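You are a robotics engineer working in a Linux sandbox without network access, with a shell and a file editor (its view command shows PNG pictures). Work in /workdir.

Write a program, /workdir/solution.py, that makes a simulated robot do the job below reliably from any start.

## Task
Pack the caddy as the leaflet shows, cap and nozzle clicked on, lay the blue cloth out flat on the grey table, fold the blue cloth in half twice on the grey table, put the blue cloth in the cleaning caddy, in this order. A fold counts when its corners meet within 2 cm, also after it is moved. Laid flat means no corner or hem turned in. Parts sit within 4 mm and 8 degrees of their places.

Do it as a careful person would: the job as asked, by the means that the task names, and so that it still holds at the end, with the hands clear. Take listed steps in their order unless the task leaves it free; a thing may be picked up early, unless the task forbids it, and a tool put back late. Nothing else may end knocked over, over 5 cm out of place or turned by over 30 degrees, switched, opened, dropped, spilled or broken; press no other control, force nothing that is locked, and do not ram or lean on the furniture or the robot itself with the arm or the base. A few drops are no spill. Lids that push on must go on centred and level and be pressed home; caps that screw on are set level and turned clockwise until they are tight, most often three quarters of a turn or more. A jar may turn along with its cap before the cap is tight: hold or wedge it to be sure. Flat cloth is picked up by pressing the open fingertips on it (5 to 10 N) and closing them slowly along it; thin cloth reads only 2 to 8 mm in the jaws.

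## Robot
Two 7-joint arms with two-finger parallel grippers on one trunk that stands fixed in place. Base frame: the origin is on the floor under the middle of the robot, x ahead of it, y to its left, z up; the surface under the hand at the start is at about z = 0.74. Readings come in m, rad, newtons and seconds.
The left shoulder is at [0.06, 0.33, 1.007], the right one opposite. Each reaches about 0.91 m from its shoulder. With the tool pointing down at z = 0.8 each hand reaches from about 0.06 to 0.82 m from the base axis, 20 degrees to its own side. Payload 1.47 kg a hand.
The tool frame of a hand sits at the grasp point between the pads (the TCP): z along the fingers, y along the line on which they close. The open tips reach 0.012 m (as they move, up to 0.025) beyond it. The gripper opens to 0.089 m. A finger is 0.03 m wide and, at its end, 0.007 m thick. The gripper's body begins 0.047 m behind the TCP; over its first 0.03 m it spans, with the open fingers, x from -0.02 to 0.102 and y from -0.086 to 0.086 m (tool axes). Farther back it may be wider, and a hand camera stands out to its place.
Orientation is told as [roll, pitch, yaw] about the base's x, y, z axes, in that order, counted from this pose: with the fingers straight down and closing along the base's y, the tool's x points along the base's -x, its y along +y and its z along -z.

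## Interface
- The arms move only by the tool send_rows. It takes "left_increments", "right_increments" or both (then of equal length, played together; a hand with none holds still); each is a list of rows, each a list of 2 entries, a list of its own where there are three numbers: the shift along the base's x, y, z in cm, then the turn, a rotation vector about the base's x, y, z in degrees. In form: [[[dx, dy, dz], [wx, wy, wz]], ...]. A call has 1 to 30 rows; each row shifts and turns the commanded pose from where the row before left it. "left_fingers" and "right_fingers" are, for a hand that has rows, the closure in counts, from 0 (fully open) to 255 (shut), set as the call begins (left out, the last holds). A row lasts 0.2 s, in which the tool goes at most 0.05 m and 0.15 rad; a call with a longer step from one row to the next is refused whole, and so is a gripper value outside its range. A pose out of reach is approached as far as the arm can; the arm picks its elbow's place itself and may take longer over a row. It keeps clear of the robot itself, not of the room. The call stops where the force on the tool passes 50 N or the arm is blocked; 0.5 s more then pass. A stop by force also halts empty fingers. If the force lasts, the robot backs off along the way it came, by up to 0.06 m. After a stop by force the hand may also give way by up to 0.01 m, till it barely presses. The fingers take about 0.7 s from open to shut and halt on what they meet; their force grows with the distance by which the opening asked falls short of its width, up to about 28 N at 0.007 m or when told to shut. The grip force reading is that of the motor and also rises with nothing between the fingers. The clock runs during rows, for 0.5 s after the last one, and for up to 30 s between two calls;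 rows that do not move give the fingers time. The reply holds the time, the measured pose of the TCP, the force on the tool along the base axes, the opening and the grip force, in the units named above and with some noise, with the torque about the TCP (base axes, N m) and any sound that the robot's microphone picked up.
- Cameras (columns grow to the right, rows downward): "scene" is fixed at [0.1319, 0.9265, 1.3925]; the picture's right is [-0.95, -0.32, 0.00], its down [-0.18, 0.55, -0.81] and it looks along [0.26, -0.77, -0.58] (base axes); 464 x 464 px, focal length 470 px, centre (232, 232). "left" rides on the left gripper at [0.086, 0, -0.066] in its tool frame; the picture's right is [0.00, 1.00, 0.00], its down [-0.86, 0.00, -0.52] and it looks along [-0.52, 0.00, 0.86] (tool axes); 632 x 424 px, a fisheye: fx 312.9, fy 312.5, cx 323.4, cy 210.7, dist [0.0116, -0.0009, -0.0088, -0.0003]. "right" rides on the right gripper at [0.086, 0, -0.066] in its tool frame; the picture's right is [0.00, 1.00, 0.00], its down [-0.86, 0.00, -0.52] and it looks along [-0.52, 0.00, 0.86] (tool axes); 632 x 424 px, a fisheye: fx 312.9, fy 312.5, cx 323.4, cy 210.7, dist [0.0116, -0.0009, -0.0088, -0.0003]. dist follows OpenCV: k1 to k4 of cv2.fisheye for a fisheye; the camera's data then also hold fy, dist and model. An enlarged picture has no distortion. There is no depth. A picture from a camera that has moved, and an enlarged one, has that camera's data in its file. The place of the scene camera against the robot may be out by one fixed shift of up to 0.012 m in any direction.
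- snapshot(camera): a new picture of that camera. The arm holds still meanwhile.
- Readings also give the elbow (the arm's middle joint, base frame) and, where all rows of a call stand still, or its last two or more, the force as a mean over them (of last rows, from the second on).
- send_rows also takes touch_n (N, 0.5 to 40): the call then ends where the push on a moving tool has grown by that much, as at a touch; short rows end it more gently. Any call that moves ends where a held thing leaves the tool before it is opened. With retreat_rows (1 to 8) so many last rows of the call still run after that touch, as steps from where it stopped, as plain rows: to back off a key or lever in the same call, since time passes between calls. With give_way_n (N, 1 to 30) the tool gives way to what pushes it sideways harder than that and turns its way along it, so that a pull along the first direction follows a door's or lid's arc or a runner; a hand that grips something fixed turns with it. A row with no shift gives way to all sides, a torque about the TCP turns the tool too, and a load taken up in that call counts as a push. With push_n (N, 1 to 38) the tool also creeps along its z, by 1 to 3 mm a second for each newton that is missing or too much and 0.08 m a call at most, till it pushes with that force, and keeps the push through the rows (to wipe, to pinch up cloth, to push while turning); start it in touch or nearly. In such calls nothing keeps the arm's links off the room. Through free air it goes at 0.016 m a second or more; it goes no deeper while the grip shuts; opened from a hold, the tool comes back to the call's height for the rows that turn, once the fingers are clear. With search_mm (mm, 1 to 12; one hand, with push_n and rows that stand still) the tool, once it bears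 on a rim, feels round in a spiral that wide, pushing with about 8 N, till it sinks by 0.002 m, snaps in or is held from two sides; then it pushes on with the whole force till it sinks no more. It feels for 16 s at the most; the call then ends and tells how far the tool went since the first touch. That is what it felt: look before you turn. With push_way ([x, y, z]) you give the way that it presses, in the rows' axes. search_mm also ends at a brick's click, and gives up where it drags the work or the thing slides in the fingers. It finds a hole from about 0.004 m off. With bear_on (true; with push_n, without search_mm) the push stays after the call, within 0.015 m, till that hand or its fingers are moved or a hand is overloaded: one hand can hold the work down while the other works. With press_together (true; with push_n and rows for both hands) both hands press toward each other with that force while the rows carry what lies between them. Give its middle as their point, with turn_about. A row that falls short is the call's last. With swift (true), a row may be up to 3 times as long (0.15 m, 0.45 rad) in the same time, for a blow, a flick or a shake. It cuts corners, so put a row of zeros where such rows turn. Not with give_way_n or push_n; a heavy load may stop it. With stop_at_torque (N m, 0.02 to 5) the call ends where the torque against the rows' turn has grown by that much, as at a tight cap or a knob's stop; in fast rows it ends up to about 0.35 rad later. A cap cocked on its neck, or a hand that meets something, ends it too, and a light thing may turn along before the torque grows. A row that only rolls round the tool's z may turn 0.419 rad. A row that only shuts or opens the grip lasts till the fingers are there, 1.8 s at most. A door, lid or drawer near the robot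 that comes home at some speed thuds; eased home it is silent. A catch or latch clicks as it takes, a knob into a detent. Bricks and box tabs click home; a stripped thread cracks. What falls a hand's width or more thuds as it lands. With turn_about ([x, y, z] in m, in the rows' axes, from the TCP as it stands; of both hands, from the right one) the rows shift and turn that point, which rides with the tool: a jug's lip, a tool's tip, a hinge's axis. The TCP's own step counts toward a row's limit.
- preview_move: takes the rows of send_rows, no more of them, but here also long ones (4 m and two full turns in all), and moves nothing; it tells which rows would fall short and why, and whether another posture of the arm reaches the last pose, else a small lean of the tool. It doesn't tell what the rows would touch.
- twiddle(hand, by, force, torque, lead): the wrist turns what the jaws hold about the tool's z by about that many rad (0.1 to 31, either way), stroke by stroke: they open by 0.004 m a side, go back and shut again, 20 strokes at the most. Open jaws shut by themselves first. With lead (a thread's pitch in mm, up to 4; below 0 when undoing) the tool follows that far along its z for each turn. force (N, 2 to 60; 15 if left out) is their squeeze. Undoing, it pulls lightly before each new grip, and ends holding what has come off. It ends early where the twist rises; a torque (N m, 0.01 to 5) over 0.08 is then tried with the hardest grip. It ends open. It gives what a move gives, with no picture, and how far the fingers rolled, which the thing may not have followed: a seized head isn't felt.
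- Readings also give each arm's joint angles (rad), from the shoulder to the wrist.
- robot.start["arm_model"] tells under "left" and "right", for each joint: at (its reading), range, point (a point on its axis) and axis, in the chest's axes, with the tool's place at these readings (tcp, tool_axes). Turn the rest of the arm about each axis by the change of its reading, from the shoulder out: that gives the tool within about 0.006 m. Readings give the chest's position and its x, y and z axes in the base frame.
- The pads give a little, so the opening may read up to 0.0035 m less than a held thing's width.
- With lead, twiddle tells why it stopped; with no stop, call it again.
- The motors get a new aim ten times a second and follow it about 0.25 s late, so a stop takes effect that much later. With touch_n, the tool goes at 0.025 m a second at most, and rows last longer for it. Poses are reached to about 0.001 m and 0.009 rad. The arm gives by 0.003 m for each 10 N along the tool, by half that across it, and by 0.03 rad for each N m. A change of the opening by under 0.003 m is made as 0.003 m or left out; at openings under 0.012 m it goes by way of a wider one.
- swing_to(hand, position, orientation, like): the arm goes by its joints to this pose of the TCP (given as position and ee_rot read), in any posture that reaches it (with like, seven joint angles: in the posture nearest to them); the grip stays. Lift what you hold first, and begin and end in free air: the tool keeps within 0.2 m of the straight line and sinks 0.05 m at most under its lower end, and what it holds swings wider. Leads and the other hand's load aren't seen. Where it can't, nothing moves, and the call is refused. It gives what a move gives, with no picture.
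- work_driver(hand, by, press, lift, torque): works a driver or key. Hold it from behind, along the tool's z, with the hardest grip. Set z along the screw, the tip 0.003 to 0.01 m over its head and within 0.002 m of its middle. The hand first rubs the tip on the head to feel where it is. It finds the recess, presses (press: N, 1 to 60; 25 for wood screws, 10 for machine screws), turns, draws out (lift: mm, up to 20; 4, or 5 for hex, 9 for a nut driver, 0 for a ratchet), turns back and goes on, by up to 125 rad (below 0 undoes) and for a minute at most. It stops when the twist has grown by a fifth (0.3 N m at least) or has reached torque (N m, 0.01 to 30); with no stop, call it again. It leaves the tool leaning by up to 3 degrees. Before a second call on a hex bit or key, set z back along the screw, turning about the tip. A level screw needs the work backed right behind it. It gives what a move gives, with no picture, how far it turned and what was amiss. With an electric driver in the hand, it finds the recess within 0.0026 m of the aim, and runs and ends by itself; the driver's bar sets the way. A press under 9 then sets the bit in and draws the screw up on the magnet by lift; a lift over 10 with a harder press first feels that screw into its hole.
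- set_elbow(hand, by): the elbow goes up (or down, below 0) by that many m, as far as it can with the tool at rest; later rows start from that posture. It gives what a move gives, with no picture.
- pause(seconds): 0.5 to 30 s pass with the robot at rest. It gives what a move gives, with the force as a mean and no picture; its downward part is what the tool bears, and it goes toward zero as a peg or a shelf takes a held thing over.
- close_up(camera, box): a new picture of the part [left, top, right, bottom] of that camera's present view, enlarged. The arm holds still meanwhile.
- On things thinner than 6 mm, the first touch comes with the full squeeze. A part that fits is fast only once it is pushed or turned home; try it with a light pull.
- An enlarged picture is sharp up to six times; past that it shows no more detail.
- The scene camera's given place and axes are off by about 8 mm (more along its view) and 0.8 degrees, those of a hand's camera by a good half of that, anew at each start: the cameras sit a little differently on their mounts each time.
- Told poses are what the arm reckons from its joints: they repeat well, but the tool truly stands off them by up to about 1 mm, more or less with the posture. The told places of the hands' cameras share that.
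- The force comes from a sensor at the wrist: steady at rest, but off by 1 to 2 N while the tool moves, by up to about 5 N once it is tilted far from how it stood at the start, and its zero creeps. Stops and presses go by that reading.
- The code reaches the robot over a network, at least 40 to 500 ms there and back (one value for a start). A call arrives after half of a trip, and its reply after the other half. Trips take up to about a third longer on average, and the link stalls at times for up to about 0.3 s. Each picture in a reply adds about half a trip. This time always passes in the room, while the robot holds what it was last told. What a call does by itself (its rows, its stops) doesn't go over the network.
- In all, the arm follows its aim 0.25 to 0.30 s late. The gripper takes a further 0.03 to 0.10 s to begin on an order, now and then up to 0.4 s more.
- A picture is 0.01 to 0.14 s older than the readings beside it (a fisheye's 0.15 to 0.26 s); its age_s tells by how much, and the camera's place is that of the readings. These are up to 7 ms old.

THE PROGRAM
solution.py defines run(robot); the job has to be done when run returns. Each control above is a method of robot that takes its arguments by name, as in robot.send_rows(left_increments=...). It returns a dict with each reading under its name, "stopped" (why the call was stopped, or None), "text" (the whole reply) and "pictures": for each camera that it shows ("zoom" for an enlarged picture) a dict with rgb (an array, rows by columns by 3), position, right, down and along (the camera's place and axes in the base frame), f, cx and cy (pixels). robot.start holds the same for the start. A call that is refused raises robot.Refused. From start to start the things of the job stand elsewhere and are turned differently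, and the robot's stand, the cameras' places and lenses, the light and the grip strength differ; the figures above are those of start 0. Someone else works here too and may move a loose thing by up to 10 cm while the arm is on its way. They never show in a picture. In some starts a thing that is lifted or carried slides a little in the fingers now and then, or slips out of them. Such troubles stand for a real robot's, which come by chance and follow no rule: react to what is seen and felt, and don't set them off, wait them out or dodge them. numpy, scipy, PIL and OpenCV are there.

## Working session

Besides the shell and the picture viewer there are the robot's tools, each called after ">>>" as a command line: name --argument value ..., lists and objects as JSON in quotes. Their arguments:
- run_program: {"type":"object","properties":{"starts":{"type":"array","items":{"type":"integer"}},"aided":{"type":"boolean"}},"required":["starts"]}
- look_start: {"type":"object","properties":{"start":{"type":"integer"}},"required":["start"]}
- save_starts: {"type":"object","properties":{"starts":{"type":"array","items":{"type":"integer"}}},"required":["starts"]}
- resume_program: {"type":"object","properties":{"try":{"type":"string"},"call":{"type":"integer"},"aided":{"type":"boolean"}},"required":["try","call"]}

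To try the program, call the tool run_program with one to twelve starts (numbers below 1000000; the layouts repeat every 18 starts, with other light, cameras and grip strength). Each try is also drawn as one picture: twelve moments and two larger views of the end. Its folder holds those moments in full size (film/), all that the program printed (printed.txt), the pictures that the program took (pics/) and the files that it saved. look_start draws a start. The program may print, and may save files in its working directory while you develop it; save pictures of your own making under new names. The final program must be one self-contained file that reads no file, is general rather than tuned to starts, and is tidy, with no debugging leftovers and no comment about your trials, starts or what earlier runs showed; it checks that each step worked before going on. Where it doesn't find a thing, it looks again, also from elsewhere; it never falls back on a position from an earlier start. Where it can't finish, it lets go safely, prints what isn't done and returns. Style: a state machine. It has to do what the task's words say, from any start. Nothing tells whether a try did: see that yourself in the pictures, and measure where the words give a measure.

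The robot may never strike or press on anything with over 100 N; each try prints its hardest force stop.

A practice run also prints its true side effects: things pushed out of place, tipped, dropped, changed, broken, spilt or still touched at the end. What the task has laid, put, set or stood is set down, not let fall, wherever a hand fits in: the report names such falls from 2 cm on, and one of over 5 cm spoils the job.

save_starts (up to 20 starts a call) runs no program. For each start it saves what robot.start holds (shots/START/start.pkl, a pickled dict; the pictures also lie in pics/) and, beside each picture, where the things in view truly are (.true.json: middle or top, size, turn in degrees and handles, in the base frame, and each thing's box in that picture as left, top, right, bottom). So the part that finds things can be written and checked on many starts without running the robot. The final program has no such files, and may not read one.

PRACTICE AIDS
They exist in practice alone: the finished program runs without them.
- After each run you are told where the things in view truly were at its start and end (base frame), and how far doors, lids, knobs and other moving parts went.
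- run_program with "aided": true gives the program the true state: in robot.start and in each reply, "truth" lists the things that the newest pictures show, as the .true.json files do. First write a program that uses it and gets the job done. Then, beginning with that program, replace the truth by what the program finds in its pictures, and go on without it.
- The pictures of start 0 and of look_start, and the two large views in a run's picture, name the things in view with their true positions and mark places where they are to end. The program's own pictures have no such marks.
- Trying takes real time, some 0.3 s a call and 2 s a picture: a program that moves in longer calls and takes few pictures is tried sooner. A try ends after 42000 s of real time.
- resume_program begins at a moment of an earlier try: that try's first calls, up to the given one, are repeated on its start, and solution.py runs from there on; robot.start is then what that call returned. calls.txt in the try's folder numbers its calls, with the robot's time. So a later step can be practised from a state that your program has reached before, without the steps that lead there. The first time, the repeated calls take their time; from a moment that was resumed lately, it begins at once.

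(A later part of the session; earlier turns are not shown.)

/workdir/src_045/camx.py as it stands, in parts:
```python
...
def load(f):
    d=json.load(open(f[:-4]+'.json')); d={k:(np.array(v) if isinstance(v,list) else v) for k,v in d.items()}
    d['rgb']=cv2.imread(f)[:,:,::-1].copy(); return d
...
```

```bash
cd /workdir && cat src/f_cloth.py
```

```text
# ---------------------------------------------------------------- the cloth

CLOTH_SIDE, CLOTH_LEVEL = 0.35, TABLE + 0.002


@dataclass
class Pinch:
    """A place on a hem: the hem's direction from there to the other hand's place, its outward normal, and how much it
    looks like a hem that lies flat. The hand's camera points to the other hand at a corner, elsewhere away from it."""
    point: np.ndarray
    along: np.ndarray
    out: np.ndarray
    score: float
    at_corner: bool
    inset: float = 0.018

    def pose(self, gap=0.04, outside=0.005):
        """Fingers astride the hem, the outer one on the table; the inset keeps them a little way from a corner."""
        p = self.point + self.inset * self.at_corner * self.along - (gap / 2 - outside) * self.out
        return at_height(p, LOW), tool_axes(azimuth_of(self.along if self.at_corner else -self.along))


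@dataclass
class Corner:
    """A corner of the cloth's outline: the two edges that leave it, clockwise and counter-clockwise round the cloth,
    and how much it looks like a corner of the hem that lies flat."""
    point: np.ndarray
    edges: np.ndarray
    score: float = 1.0

    @property
    def outward(self):
        return -unit(self.edges.sum(0))

    def pinch(self, direction):
        """The place beside the corner on that one of its edges which runs most nearly that way."""
        along = self.edges[(self.edges @ direction).argmax()]
        out = np.cross(along, UP) * np.sign(np.cross(along, UP) @ self.outward)
        return Pinch(self.point, along, out, self.score, True)


def fit_line(points):
    """A point on the best line through the points, and its direction from the first to the last."""
    middle = points.mean(0)
    along = np.linalg.svd(points - middle, full_matrices=False)[2][0]
    return middle, along if along @ (points[-1] - points[0]) > 0 else -along


def meeting_point(first, second):
    (a, along_a), (b, along_b) = first, second
    return a + along_a * np.cross(b - a, along_b)[2] / (np.cross(along_a, along_b)[2] or 1e-9)


class Outline:
    """The cloth's outline in a picture, laid on the table: counter-clockwise, a point to the millimetre."""

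    def __init__(self, view, level=CLOTH_LEVEL):
        self.view = view
        blue = cv2.morphologyEx(np.uint8(view.coloured("blue") & ~view.fingers), cv2.MORPH_OPEN, np.ones((3, 3)))
        contours = cv2.findContours(blue, cv2.RETR_EXTERNAL, cv2.CHAIN_APPROX_NONE)[0]
        pixels = max(contours, key=cv2.contourArea, default=np.zeros((1, 1, 2), int))[:, 0]
        unseen = cv2.dilate(np.uint8(np.pad(view.fingers, 1, constant_values=True)), np.ones((9, 9)))[1:-1, 1:-1]
        points = np.c_[view.on_level(gaussian_filter1d(np.float64(pixels), 1.5, axis=0, mode="wrap"), level),
                       unseen[pixels[:, 1], pixels[:, 0]]]
        area = cv2.contourArea(np.float32(points[:, :2]), oriented=True)
        points = np.r_[points, points[:1]][::1 if area > 0 else -1]
        walked = np.r_[0, np.cumsum(np.minimum(np.linalg.norm(np.diff(points[:, :2], axis=0), axis=1), 0.01))]
        points = np.column_stack([np.interp(np.arange(0, walked[-1] + 1e-9, 0.001), walked, column) for column in points.T])
        self.points, self.seen, self.area = points[:, :3], points[:, 3] < 0.5, abs(area)

    def stretch(self, start, first, last):
        """The points from so many millimetres along the outline to so many, either way."""
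        steps = (start + np.arange(first, last, np.sign(last - first))) % len(self.points)
        return self.points[steps][self.seen[steps]]

    def unevenness(self, points):
        """How much the cloth's shade varies over those points; creases and ridges make it vary."""
        shade = self.view.sample(self.view.rgb[..., 2], points)
        shade = shade[shade > 0]
        return shade.std() / shade.mean() if len(shade) else 1.0

    def hem_at(self, index, spin):
        """The place at that point for a hand that has come along the outline counter-clockwise (1) or clockwise (-1)."""
        points = self.stretch(index, -25 * spin, 40 * spin)
        if len(points) < 45:
            return None
        middle, ahead = fit_line(points)
        out = spin * np.cross(ahead, UP)
        point = middle + (self.points[index % len(self.points)] - middle) @ ahead * ahead
        patch = point + np.array(list(product(np.linspace(-0.02, 0.02, 6), np.linspace(-0.04, -0.004, 6)))) @ [ahead, out]
        return Pinch(point, -ahead, out, 1 - np.abs((points - middle) @ out).max() / 0.005 - 4 * self.unevenness(patch), False)

    def corner_at(self, index, near=4, far=22):
        sides = [self.stretch(index, way * near, way * far) for way in (-1, 1)]
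        if min(len(side) for side in sides) < 0.4 * (far - near):
            return None
        lines = [fit_line(side) for side in sides]
        point, edges = meeting_point(*lines), np.array([along for _, along in lines])
        runs = []
        for way, along in zip((-1, 1), edges):
            away = self.stretch(index, way * near, way * 120) - point
            astray = np.abs(np.cross(away, along)[:, 2]) > 0.0012 + 0.08 * (away @ along)
            runs.append(away[np.r_[astray, True].argmax() - 1] @ along * ~astray[0])
        blunt = np.linalg.norm(self.points[index] - point) - 2 * self.view.grain(point)
        shares = np.array(list(product(np.linspace(0.004, 0.03, 6), repeat=2)))
        uneven = self.unevenness(point + shares[shares.sum(1) < 0.045] @ edges)
        score = (1 - abs(angle(*edges) - np.pi / 2) / 0.6 - max(blunt, 0) / 0.004 - 4 * uneven
                 - np.clip(1 - np.array(runs) / 0.045, 0, 1).sum())
        return Corner(point, edges, score)

    @cached_property
    def corners(self):
        """The places where the outline turns by about a right angle, the best first."""
        before, after = (unit(way * (np.roll(self.points, -9 * way, 0) - self.points)) for way in (-1, 1))
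        turning = np.arctan2(np.cross(before, after)[:, 2], (before * after).sum(1)) * self.seen
        peaks = np.flatnonzero((turning > 0.75) & (turning == maximum_filter1d(turning, 21, mode="wrap")))
        found = [self.corner_at(index) for index in peaks]
        return sorted((corner for corner in found if corner and corner.score > -2), key=lambda corner: -corner.score)

    def index_of(self, point):
        return int(np.linalg.norm(self.points - point, axis=1).argmin())

    def hollow(self, start, length):
        """How deep the deepest bay is in a stretch of the outline; a free hem has none."""
        points = np.float32(self.points[(start + np.arange(0, length, 5 * np.sign(length))) % len(self.points), :2])
        hull = cv2.convexHull(points)
        return max(cv2.pointPolygonTest(hull, (float(x), float(y)), True) for x, y in points)

    def corner_near(self, point, outward, within):
        """The best corner near that point which faces about that way."""
        near = [corner for corner in self.corners
                if np.linalg.norm((corner.point - point)[:2]) < within and angle(corner.outward, outward) < 0.7]
        return max(near, key=lambda corner: corner.score - 25 * np.linalg.norm((corner.point - point)[:2]), default=None)

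    def pinch_near(self, expected, within):
        """The same kind of place to pinch as the expected one, near it and turned about the same way."""
        if expected.at_corner:
            corner = self.corner_near(expected.point, expected.out - expected.along, within)
            return corner and replace(corner.pinch(expected.along), inset=expected.inset)
        seen = self.hem_at(self.index_of(expected.point), int(np.sign(np.cross(expected.along, expected.out)[2])))
        fits = seen and np.linalg.norm(seen.point - expected.point) < within and angle(seen.out, expected.out) < 0.5
        return seen if fits else None

    def square_corner(self, expected, within):
        """Where two straight sides would meet near the expected corner, whether or not its tip is curled."""
        near = np.linalg.norm(self.points - expected.point, axis=1) < within + 0.03
        corner = self.corner_at(int(np.where(near, self.points @ expected.outward, -9).argmax()), 20, 60) if near.any() else None
        fits = corner and np.linalg.norm(corner.point - expected.point) < within and abs(corner.edges[0] @ corner.edges[1]) < 0.3
        return corner if fits else None

    def distance_to(self, point):
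        return np.linalg.norm(self.points - point, axis=1).min()

    @cached_property
    def quad(self):
        """The outline taken as four straight sides, if it is all in view."""
        if self.area < 0.01 or self.seen.mean() < 0.9:
            return None
        box = cv2.boxPoints(cv2.minAreaRect(np.float32(self.points[:, :2])))
        ends = np.sort([(self.points[:, :2] @ way).argmax() for way in box - box.mean(0)])
        lengths = (np.roll(ends, -1) - ends) % len(self.points)
        sides = [self.stretch(end, 3, max(length - 3, 4)) for end, length in zip(ends, lengths)]
        if min(len(side) for side in sides) < 60:
            return None
        lines = [fit_line(side[len(side) // 8:-len(side) // 8]) for side in sides]
        points = np.array([meeting_point(lines[i - 1], lines[i]) for i in range(4)])
        dents = [np.cross(along, side - middle)[:, 2].max() for side, (middle, along) in zip(sides, lines)]
        return Quad(points, self.points[ends], np.array(dents))


@dataclass
class Quad:
    """Four sides, counter-clockwise: where they meet, the outline's tips there, and how far each is dented."""
    points: np.ndarray
    tips: np.ndarray
    dents: np.ndarray

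    @property
    def centre(self):
        return self.points.mean(0)

    @property
    def lengths(self):
        return np.linalg.norm(np.roll(self.points, -1, 0) - self.points, axis=1)

    def corner(self, direction):
        """The corner that lies most nearly that way from the middle."""
        i = int((unit(self.points - self.centre) @ direction).argmax())
        return Corner(self.points[i], unit(self.points[[i - 1, (i + 1) % 4]] - self.points[i]))

    def normal(self, direction):
        """The outward normal of the side that faces most nearly that way."""
        normals = unit(np.cross(np.roll(self.points, -1, 0) - self.points, UP))
        return normals[(normals @ direction).argmax()]

    def measures(self, long, short, within):
        """Whether the sides are straight and of those lengths."""
        expected = np.array([long, short] * 2)
        off = min(np.abs(self.lengths - sides).max() for sides in (expected, expected[::-1]))
        return off < within and self.dents.max() < 0.6 * within

    def is_flat(self, within):
        """A hem that is turned in shortens two sides; a corner that is turned in leaves a dent."""
        return self.lengths.min() > CLOTH_SIDE - within and self.lengths.max() < CLOTH_SIDE + 0.02 and self.dents.max() < within


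# ---------------------------------------------------------------- how to handle the cloth

HANG, LOW = 1.12, TABLE + 0.0275
LAYING = [(-0.2335, HANG), (-0.2335, 1.1), (-0.18, 1.076), (-0.135, 1.058), (-0.1, 1.038), (0.0915, 0.82), (0.1315, 0.804)]
HALVING = [(0.065, HANG + 0.005), (0.062, 1.096), (0.035, 1.078), (-0.04, 1.066), (-0.075, 1.052), (-0.11, 1.03),
           (-0.2, 0.915), (-0.16, 0.885), (-0.12, 0.845)]
LIMP_INSET, TAKE_FROM_SIDE, TAKE_APART, OVERHANG = 0.03, 0.014, 0.127, 0.019
STOWING = [(-0.141, 1.15), (-0.141, 1.04), (-0.141, 0.99), (-0.111, 0.965), (-0.061, 0.93), (0.059, 0.818), (0.087, 0.794)]


@dataclass
class Hem:
    """A hem stretched between the hands: a point that its middle passes over, the direction to the left hand,
    its outward normal, half the distance between the hands, and the hand, if any, that holds it short of a corner."""
    middle: np.ndarray
    line: np.ndarray
    out: np.ndarray
    half: float = 0.157
    short_hand: str = None

    def poses(self, along, z):
        """Both hands' poses at that distance outward and that height; they lean forward where the reach is long."""
        poses = {}
        for hand, side in SIDE.items():
            p = at_height(self.middle + side * self.half * self.line + along * self.out, z)
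            reaching = np.clip(2.5 * (np.hypot(p[0], p[1] - 0.33 * side) - 0.6) + z - HANG, 0, 0.4)
            camera = side * self.line * (1 if hand == self.short_hand else -1)
            poses[hand] = p, turn([0, -reaching, 0]) @ tool_axes(azimuth_of(camera))
        return poses

    def routes(self, stations):
        return {hand: [self.poses(*station)[hand] for station in stations] for hand in HANDS}

    def border(self, first, last):
        """Points over the ground that the cloth covers between two stations."""
        points = box_points((first, last), (-self.half - 0.018, self.half + 0.018), (0, 0), 0.02)
        return self.middle + points @ [self.out, self.line, UP]


def hands_apart(poses):
    """The least distance between the two hands while they pinch."""
    left, right = (p + hand_shape(0.0, 0.05)[1] @ R.T for p, R in poses.values())
    return np.linalg.norm(left[:, None] - right, axis=-1).min()


def holding_poses(pinches):
    """The hands' poses once both have pinched; and the hand, if the places are so close that one is needed,
    that goes first and draws its corner back to make room."""
    poses, first = {hand: pinches[hand].pose() for hand in HANDS}, "right" if pinches["right"].at_corner else "left"
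    if hands_apart(poses) > 0.04:
        return poses, None
    p, R = poses[first]
    return poses | {first: (p - 0.04 * pinches[first].along + 0.03 * UP, R)}, first


def wheeling(starts, ends):
    """Routes that take both hands from one pair of poses to another, wheeling round the point between them."""
    middles, spans = ([(poses["left"][0] + sign * poses["right"][0]) / 2 for poses in (starts, ends)] for sign in (1, -1))
    swing = (azimuth_of(spans[1]) - azimuth_of(spans[0]) + np.pi) % (2 * np.pi) - np.pi
    routes = {hand: [] for hand in HANDS}
    for share, (hand, side) in product(np.linspace(0, 1, 7)[1:], SIDE.items()):
        half = np.interp(share, (0, 1), np.linalg.norm(spans, axis=1)) * heading(azimuth_of(spans[0]) + share * swing)
        R = turn(share * rotvec(ends[hand][1] @ starts[hand][1].T)) @ starts[hand][1]
        routes[hand].append((middles[0] + share * (middles[1] - middles[0]) + side * half, R))
    return routes


def hoisting(poses, hem):
    """Routes from the table up to where the cloth hangs before it is laid out."""
    lifted = {hand: (p + 0.05 * UP, R) for hand, (p, R) in poses.items()}
    return {hand: [lifted[hand]] + route for hand, route in wheeling(lifted, hem.poses(*LAYING[0])).items()}


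def by_tip(tip, R, gap, side):
    """The tool's place when the end of the pad on that side is at the tip."""
    return tip - tip_length(gap) * R[:, 2] - gap / 2 * R[:, 1] * np.sign(R[:, 1] @ side)


def side_by_side(corner, end, open_side):
    """For each hand, its place on the end of a strip and its camera's direction, away from the other hand."""
    first = "left" if open_side[1] > 0 else "right"
    return {first: (corner - TAKE_FROM_SIDE * open_side, open_side),
            other(first): (corner - (TAKE_FROM_SIDE + TAKE_APART) * open_side, -open_side)}


def under_edge(x, y, z, lean=30, gap=0.08):
    """The right hand's pose, leaning over the table's edge by so many degrees, with the end of its lower pad at that place."""
    R = turn([0, -np.radians(lean), 0]) @ tool_axes(-np.pi / 2)
    return by_tip(np.array([x, y, z]), R, gap, -heading(0)), R


class ClothPlanner:
    """Chooses where on the table the cloth is handled, and from which side."""

    def __init__(self, body, room):
        self.arms, self.room = body.arms, room
        heights = room.heights(with_cloth=False)
        self.obstacles = Obstacles(heights)
        bare = np.uint8((heights < TABLE + 0.004) & (GRID[..., 0] < FAR_EDGE - 0.05))
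        self.free = CELL * (cv2.distanceTransform(bare, cv2.DIST_L2, 5) - cv2.distanceTransform(1 - bare, cv2.DIST_L2, 5))

    def has_room(self, p, R, gap):
        """For each pose, whether the hand keeps clear of what stands on the table."""
        fingers, rest = hand_shape(0.0, gap)
        return ((self.obstacles.clearance(p + 0.004 * UP, R, fingers, 0.0025) > 0)
                & (self.obstacles.clearance(p, R, rest, 0.008) > 0))

    def free_run(self, p, R, shifts):
        """How many of those shifts, from the first on, a hand that is open to pinch can make."""
        return int(np.r_[self.has_room(p + shifts, np.array([R] * len(shifts)), 0.04), False].argmin())

    def ease(self, options, gap=0.05, apart=0.0):
        """For each option, a route for each hand in it: the joints' slack, less where a hand comes too near something
        or the arms too near each other; below zero it can't be done."""
        eases, spines = [], []
        for hand in options[0]:
            p, R = (np.array(column) for column in zip(*(pose for option in options for pose in option[hand])))
            q = self.arms[hand].postures(p, R)
            ease = np.where(self.has_room(p, R, gap), np.minimum(self.arms[hand].slack(q), 0.3), -0.5).reshape(len(options), -1)
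            wraps = (np.abs(np.diff(q[:, 6].reshape(ease.shape), axis=1)) > np.pi).any(1)
            eases.append(np.where(wraps, -0.5, ease.min(1)))
            spines.append(self.arms[hand].spine(q))
        if len(spines) == 2:
            distances = np.linalg.norm(spines[0][:, :, None] - spines[1][:, None], axis=-1)
            eases.append(8 * (distances.reshape(len(options), -1).min(1) - apart))
        return np.min(eases, axis=0)

    def room_for(self, points):
        return float(look_up(self.free, points).min())

    def flat_place(self, way):
        """Where to lay the cloth, away from the robot (1) or towards it (-1), and how much room it has there."""
        hems = [Hem(np.array([x, y, TABLE]), heading(yaw + np.pi / 2), way * heading(yaw)) for x, y, yaw in
                product(np.arange(0.43, 0.545, 0.01), np.arange(-0.13, 0.17, 0.005), np.radians(range(-24, 25, 6)))]
        rooms = np.array([self.room_for(hem.border(-0.19, 0.18)) for hem in hems])
        merits = np.minimum(rooms, 0.035) - [0.08 * abs(hem.middle[0] - 0.46) + 0.03 * abs(hem.middle[1])
                                             + 0.015 * abs(hem.line[0]) for hem in hems]
        best = np.argsort(-merits)[:60]
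        eases = self.ease([hems[i].routes(LAYING[::2] + [(0.185, 0.804)]) for i in best])
        i = best[np.argmax(merits[best] + 0.04 * eases - (eases < 0.03))]
        return hems[i], rooms[i]

    def strip_place(self):
        """Where the open side of the once folded cloth is to lie, so that the hands can then work side by side on it
        and push it to where the right hand can reach under the table's edge."""
        hems = []
        for x, y, turned in product(np.arange(0.41, 0.48, 0.015), np.arange(-0.09, 0.15, 0.015), np.radians(range(66, 85, 3))):
            out = -heading(turned)
            hems.append(Hem(np.array([x, y, TABLE]) + CLOTH_SIDE / 4 * out, heading(turned + np.pi / 2), out))
        exits = np.array([hem.middle + (NEAR_EDGE - hem.middle[0]) / hem.line[0] * hem.line for hem in hems])
        rooms = np.array([self.room_for(np.r_[hem.border(-0.2, 0.05), np.linspace(point, point - 0.19 * hem.out, 10)])
                          for hem, point in zip(hems, exits)])
        merits = 8 * np.minimum(rooms, 0.03) - 5 * np.maximum(-0.04 - exits[:, 1], 0)
        best = np.argsort(-merits, kind="stable")[:max((merits > 0.12).sum(), 30)]
        hems = [hems[i] for i in best]
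        halving = self.ease([hem.routes(HALVING[:1] + HALVING[4::2] + [(0.01, 0.81)]) for hem in hems], apart=0.15)
        quartering = self.ease([{hand: [(at_height(place + along * hem.line, z), tool_axes(azimuth_of(camera)))
                                        for along, z in ((-0.18, LOW), (0, 0.89), (0.19, LOW + 0.01))]
                                 for hand, (place, camera) in side_by_side(hem.middle, hem.line, hem.out).items()}
                                for hem in hems])
        return hems[np.argmax(np.minimum(halving, quartering) + merits[best])]

    def stowing(self):
        """The right hand's poses that draw the cloth, hanging by its open corner, along a diagonal of the caddy's tray,
        and the way that it goes. The cloth lands the same way up as it lay, or its layers would slide apart."""
        caddy, options = self.room.slabs[CADDY], []
        tray = caddy.place([0, -0.045, 0])
        for tilt, across in product(np.radians([33, 22, 10]), (1, -1)):
            way = unit(caddy.place([across, -1, 0]) - caddy.centre)
            start, aside = tray - (0.054 - 0.066 * tilt) * np.cross(UP, way), 0.02 * unit(tray - caddy.centre)
            R = tool_axes(azimuth_of(way) + np.pi / 2, tilt)
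            options.append(([(at_height(start + along * way + aside * (along < 0), z), R) for along, z in STOWING], way))
        eases = self.ease([{"right": route} for route, _ in options], 0.03)
        return options[int(np.argmax(np.minimum(eases, 0.15)))]
```

```bash
cd /workdir && cat t/mv.py; python t/mv.py $(ls runs | grep -E '^(045|034|030)') 2>&1 | cut -c1-220 | head -60
```

```text
import pickle,sys,numpy as np
np.set_printoptions(precision=3,suppress=True,linewidth=200)
for run in sys.argv[1:]:
    C=pickle.load(open(f'runs/{run}/calls.pkl','rb')); last={}
    print('==',run)
    for n,name,k,r,_ in C:
        for t in r.get('truth',[]):
            if t['name'] in('parts board','cleaning caddy') and 'centre' in t:
                c=np.array(t['centre'][:2]+[t['yaw']/1000]); o=last.get(t['name'])
                if o is not None and np.abs(c-o).max()>.0025: print('#%d'%n,name,t['name'],o,'->',c,'L',r.get('left_position'),'R',r.get('right_position'),(r.get('stopped') or '')[:50])
                if o is None or np.abs(c-o).max()>.0025: last[t['name']]=c
== 030_start0
#23 send_rows cleaning caddy [ 0.472 -0.429  0.09 ] -> [ 0.477 -0.429  0.088] L [0.2498, 0.6405, 1.0204] R [0.3667, -0.5006, 0.8057] 
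#58 send_rows cleaning caddy [ 0.477 -0.429  0.088] -> [ 0.478 -0.422  0.088] L [0.3658, -0.3268, 0.8023] R [0.2501, -0.6389, 1.0207] 
== 030_start1
#120 send_rows parts board [ 0.486  0.341 -0.087] -> [ 0.488  0.326 -0.083] L [0.3948, 0.3682, 0.772] R [0.2498, -0.6402, 1.0194] 
== 030_start11
== 030_start12
#107 send_rows parts board [ 0.512  0.303 -0.1  ] -> [ 0.517  0.326 -0.102] L [0.4746, 0.2808, 0.7722] R [0.2502, -0.6399, 1.02] 
== 030_start13
== 030_start16
== 030_start2
== 030_start3
#47 send_rows cleaning caddy [ 0.467 -0.447  0.127] -> [ 0.464 -0.45   0.126] L [0.2497, 0.6405, 1.02] R [0.3591, -0.5213, 0.8108] 
== 030_start4
#111 send_rows parts board [ 0.396  0.401 -0.094] -> [ 0.399  0.422 -0.096] L [0.3613, 0.3718, 0.7718] R [0.2496, -0.6399, 1.0198] 
== 030_start5
== 030_start6
#48 send_rows cleaning caddy [ 0.459 -0.435 -0.161] -> [ 0.463 -0.43  -0.162] L [0.2498, 0.6399, 1.0202] R [0.4939, -0.5477, 0.8104] 
== 030_start8
#32 send_rows parts board [ 0.392  0.246 -0.106] -> [ 0.389  0.244 -0.106] L [0.2496, 0.6401, 1.0199] R [0.3947, 0.2397, 0.8126] 
#144 send_rows parts board [ 0.389  0.244 -0.106] -> [ 0.394  0.281 -0.095] L [0.4938, 0.2187, 0.7731] R [0.2499, -0.6398, 1.0202] 
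== 034_start0
== 034_start1
#105 send_rows cleaning caddy [ 0.453 -0.323 -0.135] -> [ 0.451 -0.32  -0.135] L [0.3804, 0.3301, 1.0592] R [0.4028, -0.1622, 0.8726] 
== 034_start10
== 034_start13
#17 send_rows parts board [ 0.382  0.275 -0.084] -> [ 0.383  0.312 -0.096] L [0.2717, 0.2695, 0.7722] R [0.25, -0.6407, 1.0199] 
#25 send_rows parts board [ 0.383  0.312 -0.096] -> [ 0.382  0.349 -0.084] L [0.4936, 0.3062, 0.7725] R [0.25, -0.6397, 1.02] 
== 034_start14
== 034_start2
== 034_start3
== 034_start4
== 034_start5
== 034_start7
== 034_start8
#17 send_rows parts board [ 0.392  0.246 -0.106] -> [ 0.398  0.282 -0.094] L [0.4986, 0.2212, 0.7726] R [0.2504, -0.64, 1.0201] 
#25 send_rows parts board [ 0.398  0.282 -0.094] -> [ 0.396  0.318 -0.082] L [0.506, 0.2791, 0.7729] R [0.2503, -0.6396, 1.0195] 
#54 send_rows cleaning caddy [ 0.445 -0.357 -0.143] -> [ 0.414 -0.395 -0.14 ] L [0.397, 0.1499, 1.0467] R [0.5069, -0.2776, 0.7679] 
== 034_start9
== 045_start36
== 045_start38
== 045_start39
== 045_start40
== 045_start42
== 045_start44
#43 send_rows parts board [ 0.392  0.246 -0.106] -> [ 0.405  0.243 -0.106] L [0.3803, 0.3303, 1.0595] R [0.2499, -0.6397, 1.02] 
#65 send_rows parts board [ 0.405  0.243 -0.106] -> [ 0.409  0.274 -0.095] L [0.5123, 0.2105, 0.7723] R [0.2507, -0.6402, 1.0196] 
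#90 send_rows parts board [ 0.409  0.274 -0.095] -> [ 0.423  0.27  -0.095] L [0.4022, 0.219, 0.7824] R [0.2867, -0.0646, 0.766] 
#96 send_rows parts board [ 0.423  0.27  -0.095] -> [ 0.437  0.26  -0.095] L [0.4018, 0.2161, 0.7828] R [0.2868, -0.0644, 0.766] 
== 045_start47
== 045_start48
#41 send_rows cleaning caddy [ 0.446 -0.427  0.046] -> [ 0.444 -0.424  0.046] L [0.3632, -0.335, 0.8123] R [0.2502, -0.6403, 1.0205] stopped in row 3 (left hand): it sank and bears ag
#101 send_rows parts board [ 0.512  0.303 -0.1  ] -> [ 0.516  0.323 -0.101] L [0.4726, 0.2777, 0.772] R [0.2502, -0.6402, 1.0192] 
== 045_start50
#46 send_rows parts board [ 0.421  0.372 -0.098] -> [ 0.42   0.35  -0.091] L [0.4064, 0.4043, 0.772] R [0.2504, -0.6402, 1.0204] 
== 045_start51
#63 send_rows cleaning caddy [ 0.44  -0.427 -0.082] -> [ 0.434 -0.424 -0.082] L [0.2493, 0.6397, 1.0201] R [0.5608, -0.4953, 0.8027] 
#81 send_rows cleaning caddy [ 0.434 -0.424 -0.082] -> [ 0.434 -0.427 -0.082] L [0.2495, 0.6397, 1.0201] R [0.5621, -0.4908, 0.8098] stopped in row 3 (right hand): it sank and bears a
#144 send_rows cleaning caddy [ 0.434 -0.427 -0.082] -> [ 0.421 -0.424 -0.084] L [0.2505, 0.6407, 1.02] R [0.5634, -0.4967, 0.899] 
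== 045_start52
```

```bash
cd /workdir && cat > t/so.py <<'E'
import pickle,sys,numpy as np,glob
np.set_printoptions(precision=3,suppress=True,linewidth=200)
for f in sorted(glob.glob('runs/%s*/calls.pkl'%(sys.argv[1] if len(sys.argv)>1 else '0'))):
    try: C=pickle.load(open(f,'rb'))
    except Exception: continue
    last={}; hp=None; out=[]
    for n,name,k,r,_ in C:
        if 'left_position' not in r: continue
        h=np.array([r['left_position'],r['right_position']])
        for t in r.get('truth',[]):
            if 'centre' in t and 'plug' not in t['name']:
                c=np.array(t['centre']); o=last.get(t['name'])
                if o is not None and np.linalg.norm((c-o[0])[:2])>.02 and abs(c[2]-o[0][2])<.004 and o[1]>=n-3:
                    d=min(np.linalg.norm(h-c,axis=1).min(),np.linalg.norm(hp-o[0],axis=1).min())
                    if d>(.09 if t['name'] not in('blue cloth','cleaning caddy','parts board') else .2): out.append('#%d t%.0f %s %s d%.2f'%(n,r['time_s'],t['name'],(c-o[0])[:2],d))
                last[t['name']]=(c,n)
        hp=h
    if out: print(f.split('/')[1],*out[:4])
E
python t/so.py | cut -c1-250 | tail -50
```

```text
007_start9 #8 t25 blue cloth [-0.003 -0.021] d0.24
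008_start9 #11 t32 blue cloth [0.035 0.   ] d0.22
010_start15 #17 t39 blue cloth [0.021 0.   ] d0.20
012_start9 #43 t104 blue cloth [-0.003 -0.272] d0.20
013_start52 #14 t33 blue cloth [0.02  0.002] d0.21
016_start15 #14 t33 blue cloth [0.021 0.   ] d0.20
019_start45 #28 t71 cleaning caddy [ 0.013 -0.049] d0.22
019_start9 #31 t68 cleaning caddy [ 0.005 -0.034] d0.22
023_start13 #12 t28 screen spray [ 0.079 -0.006] d0.11
023_start4 #155 t388 screen spray [0.038 0.046] d0.17 #155 t388 keyboard brush [0.039 0.046] d0.09 #155 t388 spray cap [0.038 0.046] d0.16
023_start8 #174 t449 air blower [0.029 0.029] d0.13 #180 t462 air blower [-0.025 -0.028] d0.12
025_start18 #42 t88 blue cloth [0.078 0.176] d0.22
025_start22 #24 t48 air blower [0.022 0.   ] d0.11
025_start31 #24 t49 screen spray [0.037 0.002] d0.19
030_start13 #211 t521 blue cloth [ 0.151 -0.29 ] d0.20 #212 t524 blue cloth [ 0.022 -0.185] d0.20
034_start0 #40 t76 blue cloth [ 0.016 -0.063] d0.23
034_start13 #15 t38 screen spray [ 0.088 -0.003] d0.19 #17 t43 keyboard brush [0.001 0.037] d0.12 #17 t43 spray cap [0.006 0.02 ] d0.20 #17 t43 blower nozzle [0.001 0.044] d0.09
034_start14 #36 t104 screen spray [-0.197 -0.011] d0.12 #37 t106 screen spray [-0.035 -0.006] d0.37 #38 t111 screen spray [0.037 0.007] d0.31
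034_start4 #55 t127 blue cloth [ 0.008 -0.028] d0.21
034_start8 #17 t40 keyboard brush [0.006 0.036] d0.12 #25 t61 keyboard brush [-0.002  0.036] d0.12 #25 t61 spray cap [-0.005  0.036] d0.13 #54 t129 blue cloth [ 0.004 -0.061] d0.22
045_start44 #65 t189 keyboard brush [0.005 0.041] d0.12 #96 t263 blower nozzle [ 0.021 -0.013] d0.11
```

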